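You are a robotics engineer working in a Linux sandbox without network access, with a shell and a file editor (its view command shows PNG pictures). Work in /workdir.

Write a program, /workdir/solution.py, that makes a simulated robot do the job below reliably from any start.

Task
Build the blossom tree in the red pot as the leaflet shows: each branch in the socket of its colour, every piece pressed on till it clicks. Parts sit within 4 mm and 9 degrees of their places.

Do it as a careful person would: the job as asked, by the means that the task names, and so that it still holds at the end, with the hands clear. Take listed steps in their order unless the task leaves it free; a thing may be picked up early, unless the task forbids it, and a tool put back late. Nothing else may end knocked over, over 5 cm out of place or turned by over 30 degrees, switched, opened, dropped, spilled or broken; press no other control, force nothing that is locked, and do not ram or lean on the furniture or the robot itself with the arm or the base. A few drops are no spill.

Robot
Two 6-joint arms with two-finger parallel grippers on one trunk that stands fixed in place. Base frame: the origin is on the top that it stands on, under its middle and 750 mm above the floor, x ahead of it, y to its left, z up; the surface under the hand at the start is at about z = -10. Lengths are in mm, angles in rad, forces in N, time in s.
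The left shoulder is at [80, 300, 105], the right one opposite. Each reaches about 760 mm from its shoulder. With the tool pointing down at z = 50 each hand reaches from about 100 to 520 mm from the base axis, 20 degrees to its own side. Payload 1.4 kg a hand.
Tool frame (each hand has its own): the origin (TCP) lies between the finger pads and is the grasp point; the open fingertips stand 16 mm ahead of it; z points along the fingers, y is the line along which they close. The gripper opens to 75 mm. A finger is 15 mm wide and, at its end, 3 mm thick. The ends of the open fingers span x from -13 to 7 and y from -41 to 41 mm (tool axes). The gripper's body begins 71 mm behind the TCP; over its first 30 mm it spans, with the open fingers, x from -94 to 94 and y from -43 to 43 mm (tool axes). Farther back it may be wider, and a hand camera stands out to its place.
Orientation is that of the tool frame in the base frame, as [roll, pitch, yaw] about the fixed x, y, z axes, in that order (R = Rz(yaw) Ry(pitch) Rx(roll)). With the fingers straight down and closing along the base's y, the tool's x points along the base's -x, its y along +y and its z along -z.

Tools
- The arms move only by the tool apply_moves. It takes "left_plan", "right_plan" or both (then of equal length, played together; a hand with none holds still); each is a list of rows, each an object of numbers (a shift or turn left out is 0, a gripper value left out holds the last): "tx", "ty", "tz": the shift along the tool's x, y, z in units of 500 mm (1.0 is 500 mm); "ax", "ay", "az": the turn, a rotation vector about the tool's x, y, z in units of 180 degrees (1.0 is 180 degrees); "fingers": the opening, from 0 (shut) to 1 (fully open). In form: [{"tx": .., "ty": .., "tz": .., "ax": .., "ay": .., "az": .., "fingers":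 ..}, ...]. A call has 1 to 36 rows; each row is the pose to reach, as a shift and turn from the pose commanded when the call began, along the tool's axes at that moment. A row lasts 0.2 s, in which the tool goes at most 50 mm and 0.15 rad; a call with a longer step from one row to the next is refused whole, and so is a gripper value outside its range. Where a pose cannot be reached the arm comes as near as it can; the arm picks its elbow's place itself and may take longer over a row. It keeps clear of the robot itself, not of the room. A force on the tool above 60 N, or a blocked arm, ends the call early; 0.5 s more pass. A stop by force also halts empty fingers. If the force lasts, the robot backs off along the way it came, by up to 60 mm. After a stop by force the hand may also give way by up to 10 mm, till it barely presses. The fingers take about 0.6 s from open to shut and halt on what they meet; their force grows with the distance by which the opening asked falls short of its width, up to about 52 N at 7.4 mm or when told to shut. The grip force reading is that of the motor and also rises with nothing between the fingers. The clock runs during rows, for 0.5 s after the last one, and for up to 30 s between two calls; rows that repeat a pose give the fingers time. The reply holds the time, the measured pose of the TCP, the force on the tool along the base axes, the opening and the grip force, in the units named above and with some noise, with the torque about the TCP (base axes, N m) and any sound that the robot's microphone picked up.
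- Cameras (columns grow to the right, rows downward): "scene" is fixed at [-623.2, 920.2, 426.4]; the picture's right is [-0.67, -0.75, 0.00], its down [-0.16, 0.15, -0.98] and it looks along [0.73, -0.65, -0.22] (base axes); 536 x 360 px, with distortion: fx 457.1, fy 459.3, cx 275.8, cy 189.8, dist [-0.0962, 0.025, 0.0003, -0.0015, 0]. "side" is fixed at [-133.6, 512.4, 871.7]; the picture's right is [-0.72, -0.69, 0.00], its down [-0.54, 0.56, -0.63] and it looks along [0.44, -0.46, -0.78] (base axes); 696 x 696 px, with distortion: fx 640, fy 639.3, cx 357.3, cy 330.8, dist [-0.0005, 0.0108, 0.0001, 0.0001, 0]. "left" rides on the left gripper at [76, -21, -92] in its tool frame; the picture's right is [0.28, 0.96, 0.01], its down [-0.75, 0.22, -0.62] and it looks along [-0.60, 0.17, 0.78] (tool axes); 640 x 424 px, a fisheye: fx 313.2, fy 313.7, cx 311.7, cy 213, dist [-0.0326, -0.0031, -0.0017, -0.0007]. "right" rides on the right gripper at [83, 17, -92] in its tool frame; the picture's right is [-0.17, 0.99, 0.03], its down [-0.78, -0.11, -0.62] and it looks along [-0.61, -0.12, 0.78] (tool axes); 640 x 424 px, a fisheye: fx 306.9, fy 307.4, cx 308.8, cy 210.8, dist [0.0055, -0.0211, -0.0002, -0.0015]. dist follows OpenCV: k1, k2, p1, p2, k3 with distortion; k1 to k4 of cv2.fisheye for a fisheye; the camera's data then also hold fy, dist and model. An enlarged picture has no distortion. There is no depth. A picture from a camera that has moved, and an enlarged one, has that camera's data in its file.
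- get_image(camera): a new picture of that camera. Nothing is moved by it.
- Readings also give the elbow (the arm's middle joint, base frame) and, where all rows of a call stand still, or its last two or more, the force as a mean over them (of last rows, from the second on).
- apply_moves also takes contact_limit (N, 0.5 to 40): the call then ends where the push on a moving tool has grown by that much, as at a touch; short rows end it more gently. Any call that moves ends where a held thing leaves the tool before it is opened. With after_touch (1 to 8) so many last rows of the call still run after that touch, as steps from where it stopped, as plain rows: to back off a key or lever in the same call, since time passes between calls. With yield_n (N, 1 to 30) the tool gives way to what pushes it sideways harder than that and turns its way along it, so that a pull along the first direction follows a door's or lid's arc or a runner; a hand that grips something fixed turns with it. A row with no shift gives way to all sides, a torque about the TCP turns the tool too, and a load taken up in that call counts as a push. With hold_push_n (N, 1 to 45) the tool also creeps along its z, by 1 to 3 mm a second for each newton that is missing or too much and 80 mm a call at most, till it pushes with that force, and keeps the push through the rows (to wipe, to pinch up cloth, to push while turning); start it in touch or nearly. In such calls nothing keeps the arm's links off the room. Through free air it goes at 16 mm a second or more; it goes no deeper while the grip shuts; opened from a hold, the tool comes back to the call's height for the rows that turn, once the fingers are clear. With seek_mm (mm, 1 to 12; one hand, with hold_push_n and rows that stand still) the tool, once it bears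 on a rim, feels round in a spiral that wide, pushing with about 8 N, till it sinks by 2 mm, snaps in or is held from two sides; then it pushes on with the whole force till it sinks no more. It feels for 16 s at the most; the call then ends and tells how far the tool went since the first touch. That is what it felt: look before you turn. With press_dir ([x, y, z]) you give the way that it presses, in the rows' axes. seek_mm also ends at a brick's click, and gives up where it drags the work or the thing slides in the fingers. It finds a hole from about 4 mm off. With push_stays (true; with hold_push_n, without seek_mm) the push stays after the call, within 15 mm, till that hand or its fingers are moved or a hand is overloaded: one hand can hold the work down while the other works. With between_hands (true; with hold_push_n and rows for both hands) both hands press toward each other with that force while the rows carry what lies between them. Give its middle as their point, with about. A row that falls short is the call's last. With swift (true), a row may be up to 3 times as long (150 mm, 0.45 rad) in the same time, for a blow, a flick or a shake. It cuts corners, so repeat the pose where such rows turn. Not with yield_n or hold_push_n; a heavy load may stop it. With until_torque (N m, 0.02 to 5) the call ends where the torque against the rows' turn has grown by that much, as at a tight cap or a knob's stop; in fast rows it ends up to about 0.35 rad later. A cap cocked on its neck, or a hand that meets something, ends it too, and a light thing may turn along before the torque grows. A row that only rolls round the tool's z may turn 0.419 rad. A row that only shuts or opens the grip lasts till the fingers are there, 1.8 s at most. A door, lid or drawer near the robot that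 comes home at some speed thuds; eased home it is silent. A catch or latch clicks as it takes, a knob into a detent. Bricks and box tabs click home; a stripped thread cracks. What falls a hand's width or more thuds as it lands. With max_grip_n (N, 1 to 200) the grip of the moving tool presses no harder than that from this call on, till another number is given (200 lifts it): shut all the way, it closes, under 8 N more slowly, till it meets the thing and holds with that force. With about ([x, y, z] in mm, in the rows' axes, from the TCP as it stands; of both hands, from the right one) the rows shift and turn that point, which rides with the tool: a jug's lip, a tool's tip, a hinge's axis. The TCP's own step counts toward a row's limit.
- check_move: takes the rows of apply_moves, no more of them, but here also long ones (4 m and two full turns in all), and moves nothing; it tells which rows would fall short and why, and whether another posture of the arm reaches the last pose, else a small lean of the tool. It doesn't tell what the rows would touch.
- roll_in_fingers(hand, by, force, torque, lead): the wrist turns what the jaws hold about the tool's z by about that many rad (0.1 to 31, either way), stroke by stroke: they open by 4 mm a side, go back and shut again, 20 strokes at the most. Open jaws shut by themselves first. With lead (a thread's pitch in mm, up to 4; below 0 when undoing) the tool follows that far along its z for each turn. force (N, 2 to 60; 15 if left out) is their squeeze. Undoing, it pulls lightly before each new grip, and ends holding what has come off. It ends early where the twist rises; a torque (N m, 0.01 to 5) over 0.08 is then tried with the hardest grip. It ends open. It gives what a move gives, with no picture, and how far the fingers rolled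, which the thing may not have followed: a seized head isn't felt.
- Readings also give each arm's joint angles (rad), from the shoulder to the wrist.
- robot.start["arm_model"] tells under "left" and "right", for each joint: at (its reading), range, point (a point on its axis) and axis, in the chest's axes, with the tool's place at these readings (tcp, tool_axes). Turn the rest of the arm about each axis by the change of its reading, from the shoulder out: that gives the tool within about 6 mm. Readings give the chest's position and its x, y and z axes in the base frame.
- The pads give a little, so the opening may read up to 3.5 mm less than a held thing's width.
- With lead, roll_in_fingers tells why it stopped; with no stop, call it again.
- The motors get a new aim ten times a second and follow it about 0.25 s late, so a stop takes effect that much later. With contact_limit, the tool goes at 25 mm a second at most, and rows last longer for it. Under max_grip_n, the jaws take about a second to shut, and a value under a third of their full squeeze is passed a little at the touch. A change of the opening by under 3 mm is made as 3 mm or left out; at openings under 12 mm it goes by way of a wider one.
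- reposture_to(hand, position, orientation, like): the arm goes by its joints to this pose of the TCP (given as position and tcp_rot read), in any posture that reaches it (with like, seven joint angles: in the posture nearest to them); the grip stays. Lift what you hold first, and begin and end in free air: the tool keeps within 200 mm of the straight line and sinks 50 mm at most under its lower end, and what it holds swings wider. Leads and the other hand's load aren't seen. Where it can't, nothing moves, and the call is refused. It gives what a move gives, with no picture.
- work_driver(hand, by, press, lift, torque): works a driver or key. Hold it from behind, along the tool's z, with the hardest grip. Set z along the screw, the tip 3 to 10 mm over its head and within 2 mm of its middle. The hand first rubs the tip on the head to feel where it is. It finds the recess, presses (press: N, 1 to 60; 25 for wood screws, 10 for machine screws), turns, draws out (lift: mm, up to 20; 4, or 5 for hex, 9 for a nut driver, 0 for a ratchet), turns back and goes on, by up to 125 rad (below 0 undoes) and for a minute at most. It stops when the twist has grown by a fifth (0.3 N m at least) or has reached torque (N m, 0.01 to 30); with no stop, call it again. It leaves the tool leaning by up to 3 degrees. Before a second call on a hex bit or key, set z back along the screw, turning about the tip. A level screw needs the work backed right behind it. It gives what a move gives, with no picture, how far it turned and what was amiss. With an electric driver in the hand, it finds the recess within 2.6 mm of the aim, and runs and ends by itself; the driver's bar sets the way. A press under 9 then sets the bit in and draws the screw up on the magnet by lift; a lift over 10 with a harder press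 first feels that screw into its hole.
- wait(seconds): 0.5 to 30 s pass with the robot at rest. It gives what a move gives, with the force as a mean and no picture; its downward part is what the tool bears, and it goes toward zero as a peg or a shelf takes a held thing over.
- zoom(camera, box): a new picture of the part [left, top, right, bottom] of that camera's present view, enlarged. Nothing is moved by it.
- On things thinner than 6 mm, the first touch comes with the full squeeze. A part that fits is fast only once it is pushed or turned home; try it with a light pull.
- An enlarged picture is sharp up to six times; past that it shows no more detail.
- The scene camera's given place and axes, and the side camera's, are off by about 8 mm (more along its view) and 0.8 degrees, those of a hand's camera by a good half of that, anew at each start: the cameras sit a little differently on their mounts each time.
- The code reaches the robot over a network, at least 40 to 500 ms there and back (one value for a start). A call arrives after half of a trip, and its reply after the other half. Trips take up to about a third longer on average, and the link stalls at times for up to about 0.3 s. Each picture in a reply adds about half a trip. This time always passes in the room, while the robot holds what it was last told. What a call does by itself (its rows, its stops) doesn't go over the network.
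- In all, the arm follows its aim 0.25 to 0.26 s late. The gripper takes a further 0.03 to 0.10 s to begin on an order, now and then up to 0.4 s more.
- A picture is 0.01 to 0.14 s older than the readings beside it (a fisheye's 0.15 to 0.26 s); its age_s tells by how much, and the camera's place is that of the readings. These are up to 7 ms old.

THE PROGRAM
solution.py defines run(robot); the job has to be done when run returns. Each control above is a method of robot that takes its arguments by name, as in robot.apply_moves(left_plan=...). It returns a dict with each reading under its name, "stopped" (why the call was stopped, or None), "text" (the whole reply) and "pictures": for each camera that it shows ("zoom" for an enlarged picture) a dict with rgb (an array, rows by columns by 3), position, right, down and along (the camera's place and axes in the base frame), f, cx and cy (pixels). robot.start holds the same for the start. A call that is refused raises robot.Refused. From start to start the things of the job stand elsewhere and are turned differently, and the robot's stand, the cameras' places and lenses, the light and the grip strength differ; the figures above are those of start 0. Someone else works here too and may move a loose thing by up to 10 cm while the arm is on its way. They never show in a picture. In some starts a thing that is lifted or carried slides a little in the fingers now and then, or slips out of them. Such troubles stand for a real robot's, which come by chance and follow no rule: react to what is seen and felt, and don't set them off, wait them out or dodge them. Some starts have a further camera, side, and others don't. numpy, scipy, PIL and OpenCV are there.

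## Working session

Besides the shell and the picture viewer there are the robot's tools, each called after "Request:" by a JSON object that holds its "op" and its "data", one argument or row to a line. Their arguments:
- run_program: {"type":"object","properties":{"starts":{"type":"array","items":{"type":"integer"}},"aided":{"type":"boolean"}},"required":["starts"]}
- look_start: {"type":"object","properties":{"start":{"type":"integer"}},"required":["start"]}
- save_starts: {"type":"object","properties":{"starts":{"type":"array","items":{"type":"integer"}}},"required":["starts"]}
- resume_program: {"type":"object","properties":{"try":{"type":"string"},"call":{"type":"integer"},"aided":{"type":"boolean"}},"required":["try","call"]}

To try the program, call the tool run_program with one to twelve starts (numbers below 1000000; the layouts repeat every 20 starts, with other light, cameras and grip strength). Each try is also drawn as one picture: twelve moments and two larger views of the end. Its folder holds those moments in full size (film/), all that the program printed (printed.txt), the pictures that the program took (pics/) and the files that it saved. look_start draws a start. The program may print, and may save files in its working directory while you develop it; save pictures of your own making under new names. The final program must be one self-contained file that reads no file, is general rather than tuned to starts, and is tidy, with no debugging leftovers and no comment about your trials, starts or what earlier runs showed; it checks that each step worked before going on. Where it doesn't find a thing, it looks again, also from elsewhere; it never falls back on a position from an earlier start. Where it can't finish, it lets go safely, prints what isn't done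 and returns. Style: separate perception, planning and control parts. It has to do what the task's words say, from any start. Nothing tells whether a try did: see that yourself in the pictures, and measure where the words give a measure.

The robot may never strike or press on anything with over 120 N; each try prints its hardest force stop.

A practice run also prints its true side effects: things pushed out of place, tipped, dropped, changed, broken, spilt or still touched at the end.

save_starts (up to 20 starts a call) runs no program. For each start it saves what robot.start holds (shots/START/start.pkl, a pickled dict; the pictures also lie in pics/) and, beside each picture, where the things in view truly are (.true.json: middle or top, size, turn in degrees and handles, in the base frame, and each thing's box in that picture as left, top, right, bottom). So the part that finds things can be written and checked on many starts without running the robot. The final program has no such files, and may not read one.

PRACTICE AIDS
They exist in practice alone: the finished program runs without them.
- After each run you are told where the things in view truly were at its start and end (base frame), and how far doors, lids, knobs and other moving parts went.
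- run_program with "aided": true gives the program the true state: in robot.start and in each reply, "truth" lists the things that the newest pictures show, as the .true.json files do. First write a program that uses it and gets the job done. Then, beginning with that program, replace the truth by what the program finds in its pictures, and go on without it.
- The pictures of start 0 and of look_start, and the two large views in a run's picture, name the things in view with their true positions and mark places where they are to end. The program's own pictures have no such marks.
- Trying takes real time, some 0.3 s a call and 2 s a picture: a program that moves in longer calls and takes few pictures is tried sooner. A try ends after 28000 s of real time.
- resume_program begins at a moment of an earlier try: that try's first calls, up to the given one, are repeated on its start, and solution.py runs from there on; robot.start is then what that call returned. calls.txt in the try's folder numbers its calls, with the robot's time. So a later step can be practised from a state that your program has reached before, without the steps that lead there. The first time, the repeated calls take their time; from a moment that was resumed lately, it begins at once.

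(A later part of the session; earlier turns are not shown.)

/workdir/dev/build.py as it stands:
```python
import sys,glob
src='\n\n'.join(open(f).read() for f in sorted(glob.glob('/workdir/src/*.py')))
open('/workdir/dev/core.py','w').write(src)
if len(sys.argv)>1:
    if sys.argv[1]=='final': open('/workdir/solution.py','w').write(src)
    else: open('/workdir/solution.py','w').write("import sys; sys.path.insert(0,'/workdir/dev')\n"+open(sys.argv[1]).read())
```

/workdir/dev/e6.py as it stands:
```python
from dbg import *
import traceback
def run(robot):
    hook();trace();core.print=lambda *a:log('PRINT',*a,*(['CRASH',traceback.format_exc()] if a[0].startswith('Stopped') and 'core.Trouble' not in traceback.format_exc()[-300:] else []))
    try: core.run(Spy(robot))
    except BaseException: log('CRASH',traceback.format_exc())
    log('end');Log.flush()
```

```bash
cd /workdir; cat src/70_fitting.py
```

```text
# ======================================================================================
# The job: the parts, how each is handled (Chooser plans it, Fitter does it)
# ======================================================================================

STEADYING_FORCE = 18.0
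ALL_ROUND = range(0, 360, 12), range(-50, 51, 10)  # turns of a grip about a limb and along it
FLOWER_CORNERS = {"left": SHOULDERS["left"], "right": SHOULDERS["right"] + [70, -70, 0]}


class Part:
    """A place on the tree, the thing that goes there, and how that is handled.

    Each kind tells: depth, how far the thing sinks onto its seat; lead, from how far on it has
    surely found it; nose, its point that goes first; top, its point to press on; turns, by how many
    degrees it may be turned on its seat; opening, width and squeeze of the fingers; held_forces and
    forces, the pushes to try while it is held and with the fingertips; give and stir for those;
    reserve, the push that the placing hand should be able to give.  Wood also tells its rests: the
    directions in its axes that point down when it lies on the table, the handiest first.
    """

    anchors = ()  # the parts on which the other hand may hold the tree down while this is pressed

    def __init__(self, name, thing, holder, seat):
        self.name, self.thing, self.holder, self.nominal_seat = name, thing, holder, seat
        self.belief, self.placed, self.clicked = holder.belief, False, False
        self.rest, self.bad_grips, self.bad_presses = None, [], []

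    def seat(self):
        if self.holder is None:
            return self.nominal_seat
        return self.holder.pose() @ pose(self.nominal_seat[:3, :3],
                                         self.belief.scale * self.nominal_seat[:3, 3])

    def elsewhere(self, place, rest=None):
        """The task of putting the thing in its rack instead, or on the table in a rest."""
        other = copy(self)
        other.holder, other.nominal_seat, other.rest = None, place, rest
        other.reserve, other.held_forces, other.bad_grips = 1, (1,), []
        return other

    def best_turn(self, ratings):
        """Of the ratings of grips that differ only by a turn about the seat, the best."""
        return ratings.reshape(len(self.turns), -1).max(0)

    def guesses(self, wide):
        """Poses to look for the thing in; it may have swivelled between the fingers, or tilted."""
        local, middle = self.thing.local, self.thing.shape.centre
        if not wide:
            return local[None]
        if isinstance(self.thing.holder, Arm):
            return swivels(np.arange(-60, 61, 10) * DEG) @ local
        return local @ pose(turn(np.vstack([0 * Z, 18 * DEG * ring(6)])), middle) @ pose(at=-middle)

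    def as_placed(self, grips):
        """For some grips, the tool's poses against the seat."""
        return grips if self.rest is None else laid_down(self.thing, self.rest, grips)

    def worth(self, grips):
        """From 0 to 1, how well some grips serve where there is room for them."""
        return 1.0 if self.rest is None else np.exp(-overlean(self.rest, grips) / 0.12)

    def grips_across(self, knots, shares, spins, tilts):
        """Grips across a limb, at some shares of its length, in which the fingers miss the rest."""
        curve, balls = limb_curve(self.belief.scale * np.array(knots)), self.thing.balls()
        grips = []
        for share in shares:
            (*point, radius), along = curve(share), unit(curve(share, 1)[:3])
            level = unit(along * [1, 1, 0] + 1e-6)
            heading = np.arctan2(level[1], level[0]) / DEG
            tools = fingertips_at((0, 0, 0), (heading, heading + 180), tilts)
            if self.has_fallen():
                tools = pose(towards(level, along, angle_between(level, along))) @ tools
            tools = (pose(about(along, np.array(spins) * DEG), point)[:, None] @ tools
                     @ pose(at=(4.5 if self.has_fallen() else 7) * Z))
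            shut = hand_balls(max(2.5 * radius - 1.5, 9), -200 * Z)
            grips += [tool for tool in np.vstack(tools)
                      if ball_gaps(balls, moved_balls(tool, shut)).min() > -0.8]
        return np.reshape(grips, (-1, 4, 4))

    def has_fallen(self):
        return lean_of(self.thing.pose()) > 15 * DEG

    def take_as_seated(self):
        self.thing.holder, self.thing.local = self.holder, inverse(self.holder.pose()) @ self.seat()

    def reshape(self):
        """Gives the thing the shape that it has in its present holder."""

    def summit(self):
        return self.thing.point(self.top)

    def bearable(self):
        """The push on the seat that does not tip the pot."""
        point = carry(inverse(self.holder.root().pose()), self.seat()[:3, 3]) / self.belief.scale
        return POT_LEAST_WEIGHT / max(norm(point[:2] / POT_FOOT, 4) - 1, 0.01)

    @contextmanager
    def listening(self, hand):
        """Takes a click that comes meanwhile as this part's, even if the step is cut short."""
        hand.heard = ""
        try:
            yield
        finally:
            self.clicked = hand.clicked()

    def offset(self):
        return inverse(self.seat()) @ self.thing.pose()

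    def sits(self):
        offset = self.offset()
        return norm(offset[:3, 3] - Z) < 3.5 and lean_of(offset) < 8 * DEG

    def tool_at(self, height):
        """Where the hand that holds the thing has to be for it to hover over its seat."""
        return self.seat() @ pose(at=height * Z) @ self.as_placed(inverse(self.thing.local))

    def height(self):
        """How far the held thing is above its seat."""
        return carry(self.thing.holder.pose() @ inverse(self.tool_at(0)) - np.eye(4),
                     self.seat()[:3, 3])[2]


class TrunkPart(Part):
    depth, lead, nose, top, turns = TRUNK_PEG, 3.2, -TRUNK_PEG * Z, TRUNK_FORK, (0,)
    opening, width, squeeze, give, stir = 31, 13.0, 200, 10, 0.15
    reserve, held_forces, forces = 48, (12, 19, 26, 33, 40, 48), (20, 28, 35, 42, 49, 56)
    rests = unit(np.array([[95, 5, -32], [45, 81, -37], [42, -80, -43]]))

    def grips(self):
        """From above across the fork; once it has fallen, from any side at fork or crown."""
        if not self.has_fallen():
            point = self.belief.scale * np.array([-2, -3, 88])
            return fingertips_at(point, (-90, 90), range(0, 41, 8))
        handles = [(TRUNK_STEM, (0.88,))] + [(crown_knots(name), (0.45,)) for name in CROWN_PINS]
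        return np.vstack([self.grips_across(*handle, *ALL_ROUND) for handle in handles])

    def worth(self, grips):
        """It is pressed in only by a grip on the fork."""
        if self.holder:
            return norm(carry(grips, PINCH[None])[..., 0, :2], axis=-1) < 13
        return super().worth(grips)


class BranchPart(Part):
    depth, lead, nose, top, turns = BRANCH_PEG, 3.2, -BRANCH_PEG * Z, BRANCH_CUBE_TOP * Z, (0,)
    opening, width, squeeze, give, stir = 17, 9.0, 200, 10, 0.15
    reserve, held_forces, forces = 0, (), (12, 20, 28, 35, 42, 49, 56)
    rests = unit(np.array([[30, -37, -88], [28, -5, -96], [25, 70, -67], [-31, -91, -28]]))

    HANDLES = {"tip": (0.57, 0.6, 0.63, 0.66, 0.7), "left": (0.35, 0.45, 0.55),
               "right": (0.35, 0.45, 0.55)}  # how far along each limb it may be gripped

    def __init__(self, colour, branch, trunk):
        super().__init__(f"{colour} branch", branch, trunk, SOCKETS[colour])
        self.colour = colour

    def grips(self):
        """Across the limb or a twig: from above; once it has fallen, from any side."""
        handles, angles = self.HANDLES, (range(-36, 37, 9), range(-15, 41, 5))
        if self.has_fallen():
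            handles, angles = dict.fromkeys(handles, np.arange(0.36, 0.9, 0.08)), ALL_ROUND
        return np.vstack([self.grips_across(branch_knots(self.colour, name), shares, *angles)
                          for name, shares in handles.items()])


class FlowerPart(Part):
    depth, lead, nose, top, turns = PIN_HEIGHT, 1.6, np.zeros(3), 23 * Z, range(0, 360, 15)
    opening, width, squeeze, give, stir = 42, 25.0, 7, 7, 0.08
    # A harder push with the flower between the fingers can lever it off its pin.
    reserve, held_forces, forces = 20, (4, 6), (9, 13, 17, 20, 24, 28, 32, 36, 40)

    TILTS = np.array([-30, -20, -9, 3, 15, 25, 35])  # of the fingers against the stem
    STEEP_TILTS = np.array([42, 50, 58, 70, 85, 139, 145, 155])  # for toppled flowers

    def __init__(self, flower, flowers, holder, twig, pin, anchors):
        name = f"{flower.name} on the {holder.name} ({twig})"
        super().__init__(name, flower, holder, pose(at=pin))
        self.choices = [other for other in flowers if other.name == flower.name]
        self.anchors = anchors

    def loose(self):
        return [flower for flower in self.choices if flower.is_loose()]

    def guesses(self, wide):
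        """A flower may also have toppled, and its turn about the stem may be unknown."""
        thing, poses, head = self.thing, super().guesses(wide), self.belief.scale * 15 * Z
        if wide and not isinstance(thing.holder, Arm):
            leans = [about(Z, way * DEG) @ about(Y, lean * DEG) for lean in FLOWER_RESTS
                     for way in range(0, 360, 24 if lean % 180 else 360)]
            poses = pose(np.array(leans), carry(thing.local, head)) @ pose(at=-head)
        spins = np.arange(0, 72, 18 if wide else 72 if thing.turn_known else 12) * DEG
        return (poses[:, None] @ upright((0, 0, 0), spins)).reshape(-1, 4, 4)

    def reshape(self):
        thing, ratio = self.thing, 1.0
        if isinstance(thing.holder, Arm):
            ratio = min(1.0, thing.holder.opening / self.belief.scale / FLOWER_WIDTH)
        thing.shape = flower_shape(thing.name, thing.local[1, :3], ratio)

    def grips(self):
        """Across the head; from below, a little nearer to the stem."""
        head, steep = self.belief.scale * 16 * Z, self.STEEP_TILTS
        tools = fingertips_at(head, self.turns, np.r_[self.TILTS, steep, -steep]) @ pose(at=7 * Z)
        return raised(tools, -4.5 * (tools[:, 2, 2] > 0))

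    def worth(self, grips):
        return overlean(-Z, grips) < 2 * DEG if self.holder else super().worth(grips)


class Chooser:
    """Plans with which hand, and how, a part is gripped, placed and pressed."""

    def __init__(self, crew):
        self.crew, self.belief = crew, crew.belief

    def space(self, hand, opening, ignore=()):
        """The room that a hand has once the other one is out of its way."""
        return Space(self.belief, hand.arm, opening, [*self.belief.arms, *ignore], wary=True)

    def rate_picking(self, hand, part, grips=None):
        grips, frame = part.grips() if grips is None else grips, part.thing.pose()
        space, balls = self.space(hand, part.opening), moved_balls(frame, part.thing.balls())
        under = np.r_[part.thing.centre()[:2], np.min(balls[:, 2] - balls[:, 3])]
        space.boxes.append(box(under - 35, under + [35, 35, 0]))  # whatever the thing lies on
        return rate_tools(space, frame @ grips, part.depth + 6)

    def rate_placing(self, hand, part, grips=None):
        grips = part.grips() if grips is None else grips
        with self.belief.imagining():
            if part.holder:
                part.take_as_seated()
            else:
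                part.thing.forget()
            space, tools = self.space(hand, part.opening), part.seat() @ part.as_placed(grips)
            pressing = rate_pressing(space, tools, part.seat()[:3, 3], part.reserve)
            return rate_tools(space, tools, part.depth + 6, pressing * (part.worth(grips) > 0))

    def best_grip(self, hand, part):
        """The rating of the best grip for both picking and placing, and that grip."""
        grips = part.grips()
        placing = np.tile(part.best_turn(self.rate_placing(hand, part, grips)), len(part.turns))
        ways = norm(hand.arm.joints_for(part.thing.pose() @ grips) - hand.arm.joints(), axis=1)
        ratings = (self.rate_picking(hand, part, grips) * placing * part.worth(grips)
                   * novelty(grips, part.bad_grips))
        best = np.argmax(ratings * (1 - 0.1 * np.tanh(np.nan_to_num(ways))))
        return ratings[best], grips[best]

    def best_flower(self, hands, part):
        """The rating of the best grip on a loose flower that suits a part, the flower and the hand.

        The left hand reaches few of them, so the right one begins with those at its own foot.
        """
        trial, best = copy(part), (0.0, None, None)
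        for hand in hands:
            corner = FLOWER_CORNERS[hand.side]
            for trial.thing in sorted(part.loose(), key=lambda f: norm(f.centre() - corner)):
                rating = self.best_grip(hand, trial)[0]
                best = max(best, (rating, trial.thing, hand), key=first)
                if rating > 0.35:
                    break
        return best

    def bare_places(self, part, radius):
        """Places on the table with room for a part's thing and a hand, the most central first."""
        space, chosen = self.space(self.crew.left, 0, [part.thing]), []
        space.table = -np.inf
        places = flat_grid(((120, 460), (-200, 460)), 20.0).reshape(-1, 3) + self.belief.table * Z
        places = places[space.gaps(balls_at(places + 20 * Z, radius)) > 0]
        overhead = np.minimum(space.gaps(balls_at(places + 110 * Z, 120)), 0)
        for place in places[np.argsort(norm(places - 250 * X, axis=1) - 5 * overhead)]:
            if all(norm(place - other) > 39 for other in chosen):
                chosen.append(place)
        return chosen

    def flower_stop(self, part):
        """The task of standing a flower where it can well be taken again for a part."""
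        hands, carrier, trial = self.crew.hands, self.crew.carrier(part.thing), copy(part)

        def by_tilt(rate, task):
            return np.array([task.best_turn(rate(hand, task)) for hand in hands])

        placing, picking, best = by_tilt(self.rate_placing, part) + 1e-3, 1e-3, (0.0, None)
        for trial.thing in part.loose():
            picking = np.maximum(picking, by_tilt(self.rate_picking, trial))
        for place in self.bare_places(part, 45):
            stop = part.elsewhere(upright(place), -Z)
            there = by_tilt(self.rate_placing, stop)
            arriving, leaving = (np.max(there * need) / np.max(need) for need in (picking, placing))
            rating = min(leaving, self.turn_seat(carrier, stop) if carrier else arriving)
            best = max(best, (rating, stop), key=first)
            if rating > 0.45:
                break
        return best[1]

    def wood_stop(self, part):
        """The task of putting wood back in its rack, or else of laying it down more handily."""
        thing, best = part.thing, (0.0, None)
        rack, carrier = (thing.taken_from + [thing.pose()])[0], self.crew.carrier(thing)
        places = self.bare_places(part, thing.shape.size / 2)[:12:4]
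< truncated lines 300-324 >
...) * DEG)
        grips = turned @ inverse(part.thing.local)
        bends = norm(hand.arm.joints_for(part.seat() @ grips)[:, 4:], axis=1)
        ratings = self.rate_placing(hand, part, grips) * (1 - 0.1 * np.nan_to_num(bends))
        part.nominal_seat = part.nominal_seat @ turned[ratings.argmax()]
        return ratings.max()

    def can_place(self, hand, part):
        """Whether a thing can be brought onto its seat as it is held.

        The more grips have proved bad, the more of a brush against the tree is put up with.
        """
        space = self.crew.space(hand, ignore=[part.thing, *self.belief.arms])
        joints = hand.arm.joints_for(np.array([part.tool_at(0), part.tool_at(part.depth + 9)]))
        return (part.worth(inverse(part.thing.local))
                and all(space.clearance(joints) > [-2.5 * len(part.bad_grips), 0]))

    def presses(self, part):
        """Ways to press on a part, the best first: hand, tool pose, anchor and tool pose there."""
        options, point = [], part.summit()
        for hand in self.crew.hands:
            tools, ratings = rate_presses(self.space(hand, 0), point, part.forces[-1])
            near = norm(hand.arm.pose()[:3, 3] - point) < 90
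            ratings *= (1 + near) * novelty(tools, part.bad_presses)
            for _ in range(min(3, np.count_nonzero(ratings))):
                tool = tools[ratings.argmax()]
                hold, *steadying = self.steadying(hand, tool, part)
                options.append((hold * ratings.max(), hand, tool, *steadying))
                ratings *= novelty(tools, [tool])
        return [option[1:] for option in sorted(options, key=first, reverse=True)]

    def steadying(self, hand, tool, part):
        """Where to hold the tree down, if at all, while a hand presses: rating, part, tool pose."""
        best, helper = (min(part.bearable() / 28, 1) ** 6, None, None), self.crew.other(hand)
        joints = hand.arm.joints_for(raised(tool, 10))
        aim = joints + strain(hand.arm, joints, part.summit(), -part.forces[-1] * Z)
        with self.belief.imagining():
            hand.arm.read(hand.arm.reading_for(joints), 0)
            space = self.crew.space(helper, opening=0, wary=True)
        for anchor in part.anchors:
            lever = np.tanh(norm((anchor.summit() - part.summit())[:2]) / 120)
            if lever > 2 * best[0]:
                tools, ratings = rate_presses(space, anchor.summit(), STEADYING_FORCE)
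                apart = arms_apart(helper.arm, helper.arm.joints_for(tools), hand.arm, aim)
                ratings *= 0.8 * lever * np.where(apart, 1, 0.3) * novelty(tools, part.bad_presses)
                best = max(best, (ratings.max(), anchor, tools[ratings.argmax()]), key=first)
        return best

    def ease(self, parts):
        """How much room there is for the hardest step with some parts; from 1 up it is ample."""
        hands, least = self.crew.hands, np.inf
        with self.belief.imagining():
            for part in parts:
                if isinstance(part, FlowerPart):
                    rating = 3 * max(self.rate_placing(hand, part).max() for hand in hands)
                    part.take_as_seated()
                else:
                    rating = 18 * max(self.best_grip(hand, part)[0] for hand in hands)
                    part.take_as_seated()
                    load = part.summit(), part.forces[-1]
                    rating = min(rating, 10 * max(rate_presses(self.space(hand, 0), *load)[1].max()
                                                  for hand in hands))
                least = min(least, rating)
        return least


class Fitter:
    """Picks up parts, puts them on their seats and presses them home."""

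    def __init__(self, crew, chooser):
        self.crew, self.belief, self.chooser = crew, crew.belief, chooser

    def see(self, hand, part, shift, spin, enough=0.5):
        """Looks at a part's thing, which may have moved a little; tells whether it is there."""
        belief, thing, doubt = self.belief, part.thing, part.thing.doubt()
        part.reshape()
        thing.loosen(shift, spin, thing.holder.pose() if isinstance(thing.holder, Arm) else None)
        picture = hand.picture(thing.centre(), 1.25 * thing.shape.size + max(20, 4 * doubt))
        before, best, result = belief.snapshot(), 0.0, belief.snapshot()
        for wide, reach in ((False, 8.0), (True, max(14.0, 3 * doubt))):
            belief.restore(before)
            thing.loosen(5.0 * wide, 10 * DEG * wide, pose(at=thing.centre()))
            share = locate(belief, picture, thing, part.guesses(wide), reach)
            mistaken = thing.is_loose() and len(belief.loose_near(thing.centre(), 12)) > 1
            if share > max(enough, best + 0.05, 0.62 * wide) and not mistaken:
                best, result = share, belief.snapshot()
            if best > 0.75:
                break
        belief.restore(result)
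        thing.turn_known = best > 0
        return thing.turn_known

    def approach(self, hand, part):
        """Brings the open fingers near a thing, looking at it on the way; gives the grip."""
        crew, thing, hoped = self.crew, part.thing, 0.0
        crew.park(crew.other(hand))
        for share in (1.0, 0.45, 0.45, 0.45):
            rating, grip = self.chooser.best_grip(hand, part)
            if rating <= 0.3 * hoped:
                raise Trouble(f"there is too little room to grip the {thing.name}")
            hoped, tool = rating, thing.pose() @ grip
            _, way = way_out(crew.space(hand, opening=part.opening), tool, 2.0)
            if share == 1 or rows_needed(hand.arm.pose(), pose(at=way) @ tool) > 0.7:
                crew.reach(hand, pose(at=way) @ tool, opening=part.opening)
            if share < 1:
                hand.line(pose(at=share * way) @ tool)
            if not self.see(hand, part, [0.5, 0.5, 0.2], 0.5 * DEG):
                break
            change = inverse(tool) @ thing.pose() @ grip
            if share < 1 and norm(change[:3, 3]) < 4 and norm(turn_vector(change)) < 4 * DEG:
                return grip
        raise Trouble(f"the {thing.name} is not where it was")

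    def pick(self, hand, part):
        thing, arm = part.thing, hand.arm
        grip = self.approach(hand, part)
        thing.taken_from, thing.turn_known = thing.taken_from + [thing.pose()], False
        hand.line(thing.pose() @ grip)
        hand.settle(thing.pose() @ grip, FINGERTIP, 1.2)
        hand.grip(0, part.squeeze)
        if not hand.holds() or abs(arm.opening - self.belief.scale * part.width) > 6:
            raise Trouble(f"the fingers missed the {thing.name}")
        thing.turn_known = True
        thing.hand_to(arm)
        thing.local = pose(at=-Y * carry(thing.local @ grip, PINCH)) @ thing.local
        hand.line(raised(arm.pose(), part.depth + 8))
        self.see(hand, part, [1.0, 0.4, 1.0], 3 * DEG, enough=0.7)
        if not hand.holds():
            raise Trouble(f"the {thing.name} is not in the hand")

    def watch(self, hands, part):
        """Measures a thing against its seat, allowing for either to have been shifted."""
        belief, thing = self.belief, part.thing
        pot = part.holder and part.holder.root()
        tree = [t for t in belief.things if t.root() is pot and t is not thing]
        part.reshape()
        view = (part.seat()[:3, 3] + thing.centre()) / 2, thing.shape.size + 50
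        pictures = [hand.picture(*view) for hand in (hands if tree else hands[:1])]
        before, results = belief.snapshot(), []
        for shift, slide in ((0.3, 0.0), (6.0, 0.0), (6.0, 4.0)):
            belief.restore(before)
            thing.loosen(slide, 2 * slide * DEG, hands[0].arm.pose())
            if tree:
                pot.loosen([shift, shift, 0], [0, 0, 0.7 * shift * DEG])
            shares = [observe(belief, picture, [thing] + tree) for picture in pictures]
            own, *others = (max(seen.get(t, 0) for seen in shares) for t in [thing] + tree)
            worst = min(own, np.mean(sorted(others)[-2:] or [1]))
            total = sum(sum(seen.values()) for seen in shares)
            results.append((total - 0.1 * len(results), worst, belief.snapshot()))
            if worst > 0.7:
                break
        _, worst, state = max(results, key=first)
        belief.restore(state)
        if worst < FITS and tree:
            raise Trouble(f"the {thing.name} or its seat is not where it should be")

    def bring(self, hand, part):
        """Carries a thing to above its seat."""
        self.chooser.turn_seat(hand, part)
        if part.holder and not self.chooser.can_place(hand, part):
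            raise BadGrip(f"the {part.thing.name} cannot be placed as it is held")
        self.crew.park(self.crew.other(hand))
        self.crew.reach(hand, part.tool_at(part.depth + 9), 10.0)
        if part.holder:
            self.post_helper(hand, part)

    def post_helper(self, hand, part):
        """Brings the other hand's camera to see a seat from the side, out of the way."""
        helper, target = self.crew.other(hand), part.seat()[:3, 3] + part.depth * Z
        own, seated = unit(target - hand.arm.camera()[:3, 3]), hand.arm.joints_for(part.tool_at(0))
        past = strain(hand.arm, seated, target, -max(part.held_forces, default=0) * Z)
        aims = np.linspace(seated, seated + past, 4)

        def cost(joints, directions):
            return (abs(directions @ own) + 0.15 * norm(joints - helper.arm.joints(), axis=1)
                    - 2 * arms_apart(helper.arm, joints, hand.arm, aims))

        for farthest, spare, aside in ((260, 25, 0.4), (300, 30, 1.0), (360, 70, 1.0)):
            if self.crew.face(helper, target, (140, farthest), cost=cost, spare=spare, aside=aside):
                break

    def insert(self, hand, part):
        """Feels a hovering thing onto its seat, and presses it on if its grip allows that."""
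        thing, depth = part.thing, self.belief.scale * part.depth

        def measure(share):
            thing.loosen(share * np.array([2.5, 0.4, 2.5]) + 0.1,
                         share * np.array([2, 4, 2]) * DEG + 0.005, hand.arm.pose())
            self.watch([hand, self.crew.other(hand)], part)

        measure(1.0)
        for radius, wobble in ((1.5, 3 * DEG), (2.0, 4 * DEG), (2.5, 5 * DEG)):
            hand.line(part.tool_at(depth + 4))
            measure(0.1)
            nose, seat = carry(thing.local, self.belief.scale * part.nose), part.seat()[:3, 3]
            hand.settle(part.tool_at(depth + 3), nose, 1.0)
            hand.feel_down(part.tool_at(depth + 1.5), part.tool_at(depth - 6), radius, seat)
            if part.height() > depth - part.lead:
                continue
            hand.line(part.tool_at(0.5), 3.0, free=False)
            if part.height() > 4 and part.rest is None:
                hand.feel_down(part.tool_at(part.height()), part.tool_at(0), 0.5, seat, wobble)
            if part.height() < 4 or part.rest is not None:
                hand.press(seat, part.held_forces, part.give, part.stir)
                if hand.clicked() or not part.holder:
                    return
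                part.held_forces = ()
                measure(1.0)
                if part.sits():
                    return
        raise BadGrip(f"the {part.name} does not go on")

    def release(self, hand, part):
        part.thing.hand_to(part.holder)
        if part.holder:
            part.take_as_seated()
        part.reshape()
        part.placed = True
        hand.grip(part.opening)
        self.crew.back_off(hand)
        if part.holder:
            self.check_seated([hand, self.crew.other(hand)], part)
        elif not self.see(hand, part, 2, 6 * DEG, enough=0.62):
            raise Trouble(f"the {part.thing.name} did not stay as it was put")

    def check_seated(self, hands, part):
        part.thing.loosen(1.0, 2 * DEG)
        part.thing.root().loosen([1.5, 1.5, 0], [0, 0, DEG])
        self.watch(hands, part)
        if not part.sits():
            raise Trouble(f"the {part.name} does not sit right")

    def look_at(self, part, enough=0.5):
        """Looks closely for a thing, from several sides if need be; gives the hand that sees it."""
        for hand in self.crew.hands:
            self.crew.park(self.crew.other(hand))
            if (self.crew.face(hand, part.thing.centre(), (140, 260), aside=0.8)
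                    and self.see(hand, part, 2, 5 * DEG, enough)):
                return hand
        return None

    def is_seated(self, part):
        hand = self.look_at(part)
        if hand:
            self.watch([hand], part)
        return bool(hand) and part.sits()

    def choose_press(self, part):
        """Clears the way for the hand that is to press on a part; gives the forces and the way."""
        crew = self.crew
        for hand, tool, anchor, helper_tool in self.chooser.presses(part):
            for mover in crew.hands if anchor else [crew.other(hand)]:
                crew.park(mover)
            joints = hand.arm.joints_for(tool)
            per_newton = strain(hand.arm, joints, part.summit(), -Z)
            forces = list(part.forces)
            while forces[-1] >= part.forces[-1] / 2:
                if hand.can_aim_at(joints + forces[-1] * per_newton):
                    return forces, hand, tool, anchor, helper_tool
                forces.pop()
        raise Trouble(f"there is no room to press on the {part.name}")

    @contextmanager
    def touching(self, hand, part, stance):
        """Keeps the shut fingers of a hand on a part meanwhile, in a pose against its top."""
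        def tool(height):
            return pose(at=part.summit() + height * Z) @ stance

        _, way = way_out(self.crew.space(hand, opening=0), tool(8))
        self.crew.reach(hand, pose(at=way) @ tool(8), 10.0, opening=0)
        hand.line(tool(8))
        self.watch([hand], part)
        hand.settle(tool(3), FINGERTIP)
        hand.line(tool(-0.5), 2.0, free=False)
        yield
        hand.line(tool(8), free=False)
        self.crew.back_off(hand)

    def push_home(self, part):
        """Presses a thing on with the fingertips; the other hand keeps the tree from tipping."""
        forces, hand, tool, anchor, helper_tool = self.choose_press(part)
        helper, stance = self.crew.other(hand), pose(at=-part.summit()) @ tool
        part.bad_presses.append(tool)
        with ExitStack() as stack:
            if anchor:
                part.bad_presses.append(helper_tool)
                helper_stance = pose(at=-anchor.summit()) @ helper_tool
                stack.enter_context(self.touching(helper, anchor, helper_stance))
                stack.enter_context(helper.bearing_on(anchor.summit(), STEADYING_FORCE))
            with part.listening(hand), self.touching(hand, part, stance):
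                hand.press(part.summit(), forces, part.give, part.stir)
        self.check_seated([hand], part)
        if not part.clicked:
            raise Trouble(f"the {part.name} did not click")
```

```bash
cd /workdir; cat src/80_run.py
```

```text
# ======================================================================================
# The job: the leaflet's steps
# ======================================================================================

# The leaflet's order, and what goes on each twig.
BRANCH_ORDER = ("blue", "red", "green", "white")
FLOWER_ORDER = ("red", "blue", "white", "green")
TWIG_FLOWERS = {"right": "sprig", "left": "blossom", "tip": "blossom"}
ATTEMPTS, REGRIPS = 7, 4


class Builder:
    """Works through the leaflet, and sorts things out when a step goes wrong."""

    def __init__(self, robot):
        self.crew = Crew(robot)
        self.survey, self.chooser = Survey(self.crew), Chooser(self.crew)
        self.belief, self.fitter = self.crew.belief, Fitter(self.crew, self.chooser)
        self.pot, self.first_yaw, self.flowers, self.todo = None, 0.0, [], []

    def take_stock(self):
        self.pot, trunk, branches = self.survey.find_wood()
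        self.first_yaw = yaw_of(self.pot.pose())
        limbs = [BranchPart(colour, branches[colour], trunk) for colour in BRANCH_ORDER]
        pins = [(kind, branches[colour], twig, branch_pin(colour, twig), limbs)
                for colour in FLOWER_ORDER for twig, kind in TWIG_FLOWERS.items()]
        pins += [("blossom", trunk, twig, CROWN_PINS[twig], []) for twig in ("right", "left")]
        self.flowers = [Thing(self.belief, kind, flower_shape(kind)) for kind, *_ in pins]
        self.todo = [TrunkPart("trunk", trunk, self.pot, np.eye(4)), *limbs]
        self.todo += [FlowerPart(flower, self.flowers, *pin[1:])
                      for flower, pin in zip(self.flowers, pins)]
        self.survey.find_flowers(self.flowers)

    def turn_tree(self, hand):
        """Turns the pot a little by the trunk, if the work would else be too cramped."""
        pot, options = self.pot, []
        space = self.crew.space(hand, ignore=[pot, *self.belief.arms])
        for angle in np.array([0, -12, -22, 12, 22]) * DEG:
            steps = np.linspace(0, self.first_yaw + angle - yaw_of(pot.pose()), 13)
            spins = pot.pose() @ upright((0, 0, 0), steps) @ inverse(pot.pose())
            if space.clearance(hand.arm.joints_for(spins @ hand.arm.pose())).min() > 3:
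                with self.belief.imagining():
                    pot.local = spins[-1] @ pot.local
                    self.todo[0].take_as_seated()
                    options.append((self.chooser.ease(self.todo[1:]) - abs(angle), angle, spins))
                if options[-1][0] + abs(angle) >= 1:
                    break
        _, angle, spins = max(options, key=first, default=(0, 0, None))
        if angle:
            self.crew.park(self.crew.other(hand))
            pot.hand_to(hand.arm)
            try:
                hand.creep(spins @ hand.arm.pose(), free=False)
                hand.line(hand.arm.pose(), free=False)
            finally:
                pot.stand(upright(pot.pose()[:3, 3], yaw_of(pot.pose())), POT_HEIGHT, 1.5, 2 * DEG)

    def move_neighbour(self, part):
        """Takes away the flower that hems in those for a part the most."""
        pairs = [(norm(other.centre() - flower.centre()), other) for flower in part.loose()
                 for other in self.flowers if other.is_loose() and other not in part.choices]
        distance, neighbour = min(pairs, key=first, default=(np.inf, None))
        if distance < 60:
            task = copy(part)
            task.thing, task.choices = neighbour, [neighbour]
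            self.mount(self.chooser.stop(task))

    def choose_flower(self, part):
        """Settles which flower a part gets; gives the hand for it.

        A flower that this hand cannot take well is first stood on a free place of the table.
        """
        part.thing = next(flower for flower in part.choices if flower.holder is None)
        hands, enough = self.crew.hands, 0.0
        if part.holder:
            left, right = (self.chooser.rate_placing(hand, part).max() for hand in hands)
            hands, enough = [hands[int(right > min(left, 0.45))]], 0.2 * max(left, right)
        for regrips_left in range(REGRIPS if part.holder else 0, -1, -1):
            rating, flower, hand = self.chooser.best_flower(hands, part)
            if rating > enough or not part.loose() or not regrips_left:
                break
            stop = self.chooser.stop(part)
            if self.chooser.best_flower(self.crew.hands, stop)[0]:
                self.mount(stop)
                hands, enough = self.crew.hands, enough / 4
            else:
                self.move_neighbour(part)
        if flower is None:
            part.thing.turn_known = False
            raise Trouble(f"no {part.thing.name} can be gripped")
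        part.thing = flower
        return hand

    def choose_hand(self, part):
        """Gives the hand for a part's wood, which is first righted if it has fallen awkwardly."""
        thing = part.thing
        for regrips_left in range(REGRIPS if part.holder else 0, -1, -1):
            left, right = (self.chooser.best_grip(hand, part)[0] for hand in self.crew.hands)
            racked = all(norm(thing.pose() - rack) < 8 for rack in thing.taken_from[:1])
            if max(left, right) > (0 if racked else 0.015) or not regrips_left:
                return self.crew.hands[int(right > 2 * left)]
            self.mount(self.chooser.stop(part))

    def fetch(self, part):
        """Gets a part's thing into a hand that can place it."""
        hand = self.choose_flower(part) if isinstance(part, FlowerPart) else self.choose_hand(part)
        self.fitter.pick(hand, part)
        return hand

    def advance(self, part):
        """Does what is left to do for a part."""
        if not part.placed:
            hand = self.crew.carrier(part.thing) or self.fetch(part)
            if not part.clicked:
                self.fitter.bring(hand, part)
                with part.listening(hand):
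                    self.fitter.insert(hand, part)
            if part.clicked and part.holder is self.pot:
                self.turn_tree(hand)
            self.fitter.release(hand, part)
        if part.holder and not part.clicked:
            self.fitter.push_home(part)

    def put_back(self, part):
        self.advance(self.chooser.stop(part))

    def free_hands(self, part):
        """Gets both hands into free air; gives the one that still holds a part's thing."""
        carrier = self.crew.carrier(part.thing)
        if carrier and carrier.holds():
            carrier.line(raised(carrier.arm.pose(), part.depth + 5))
        elif carrier:
            part.thing.put(None, part.thing.taken_from[-1], [3] * 3 + [3 * DEG] * 3)
            part.reshape()
            carrier, part.thing.turn_known = None, False
        for hand in self.crew.hands:
            if hand is not carrier and 3 < hand.arm.opening < part.opening - 3:
                hand.grip(part.opening)
            self.crew.back_off(hand)
        return carrier

    def recover(self, part, trouble):
        """Finds out afresh how things stand after a step went wrong."""
        if part.clicked and not part.placed:
            return
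        crew, thing, carrier = self.crew, part.thing, self.free_hands(part)
        if carrier and (isinstance(trouble, BadGrip)
                        or not self.fitter.see(carrier, part, 2, 5 * DEG)):
            part.bad_grips.append(inverse(thing.local))
            self.put_back(part)
        if part.holder and (carrier or part.placed):
            self.survey.find_tree(self.pot, crew.other(carrier))
        if part.holder and part.placed and not part.clicked and not self.fitter.is_seated(part):
            part.placed = False
            thing.hand_to(None)
        if thing.holder is None and not thing.turn_known:
            if thing in self.flowers:
                self.survey.missed_at.append(thing.centre())
                self.survey.find_flowers([flower for flower in self.flowers
                                          if not (flower.holder or flower.turn_known)])
            elif not self.fitter.look_at(part, enough=0.7):
                self.survey.find_fallen(thing)

    def mount(self, part):
        trouble = None
        for _ in range(ATTEMPTS):
            try:
                if trouble:
                    self.recover(part, trouble)
                return self.advance(part)
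            except Trouble as error:
                print(f"{part.name}: {error}")
                trouble = error
        raise Trouble(f"the {part.name} could not be fitted")

    def build(self):
        while self.todo:
            self.mount(self.todo[0])
            self.todo.pop(0)

    def leave(self):
        """Puts down what is still held and takes both hands clear."""
        for part in self.todo[:1]:
            with suppress(Trouble):
                if self.free_hands(part):
                    self.put_back(part)
        for step in (self.crew.let_go, self.crew.back_off, self.crew.park):
            for hand in self.crew.hands:
                with suppress(Trouble):
                    step(hand)


def run(robot):
    builder = Builder(robot)
    try:
        builder.take_stock()
        builder.build()
    except Exception as trouble:
        print(f"Stopped: {trouble}.")
        print("Not done:", ", ".join(part.name for part in builder.todo) or "the whole tree")
    builder.leave()
```

```bash
cd /workdir/dev; cp -r ../src src_047; python3 build.py final; cd ..; wc solution.py; head -40 solution.py; grep -n "open(\|pickle\|import " solution.py; python3 -c "import solution; print(solution.run)"
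```

```text
  2711  14865 129645 solution.py
"""Builds the blossom tree in the red pot.

Parts of this file: geometry, the robot's and the kit's shapes, perception, planning, control
and the job itself.  Lengths are in mm, angles in rad and forces in N.
"""
import re
from contextlib import ExitStack, contextmanager, suppress
from copy import copy
from functools import cache, partial
from operator import itemgetter

import cv2
import numpy as np
from scipy.interpolate import CubicSpline
from scipy.linalg import block_diag
from scipy.ndimage import gaussian_filter, map_coordinates
from scipy.spatial.distance import cdist
from scipy.spatial.transform import Rotation

# ======================================================================================
# Geometry
# ======================================================================================

DEG = np.pi / 180
X, Y, Z = np.eye(3)
norm, first = np.linalg.norm, itemgetter(0)


def turn(vector):
    return Rotation.from_rotvec(vector).as_matrix()


def turn_vector(matrix):
    return Rotation.from_matrix(matrix[..., :3, :3]).as_rotvec()


def skew(v):
    return np.array([[0, -v[2], v[1]], [v[2], 0, -v[0]], [-v[1], v[0], 0]])


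6:import re
7:from contextlib import ExitStack, contextmanager, suppress
8:from copy import copy
9:from functools import cache, partial
10:from operator import itemgetter
12:import cv2
13:import numpy as np
14:from scipy.interpolate import CubicSpline
15:from scipy.linalg import block_diag
16:from scipy.ndimage import gaussian_filter, map_coordinates
17:from scipy.spatial.distance import cdist
18:from scipy.spatial.transform import Rotation
<function run at 0x7fa1dc9f8360>
```

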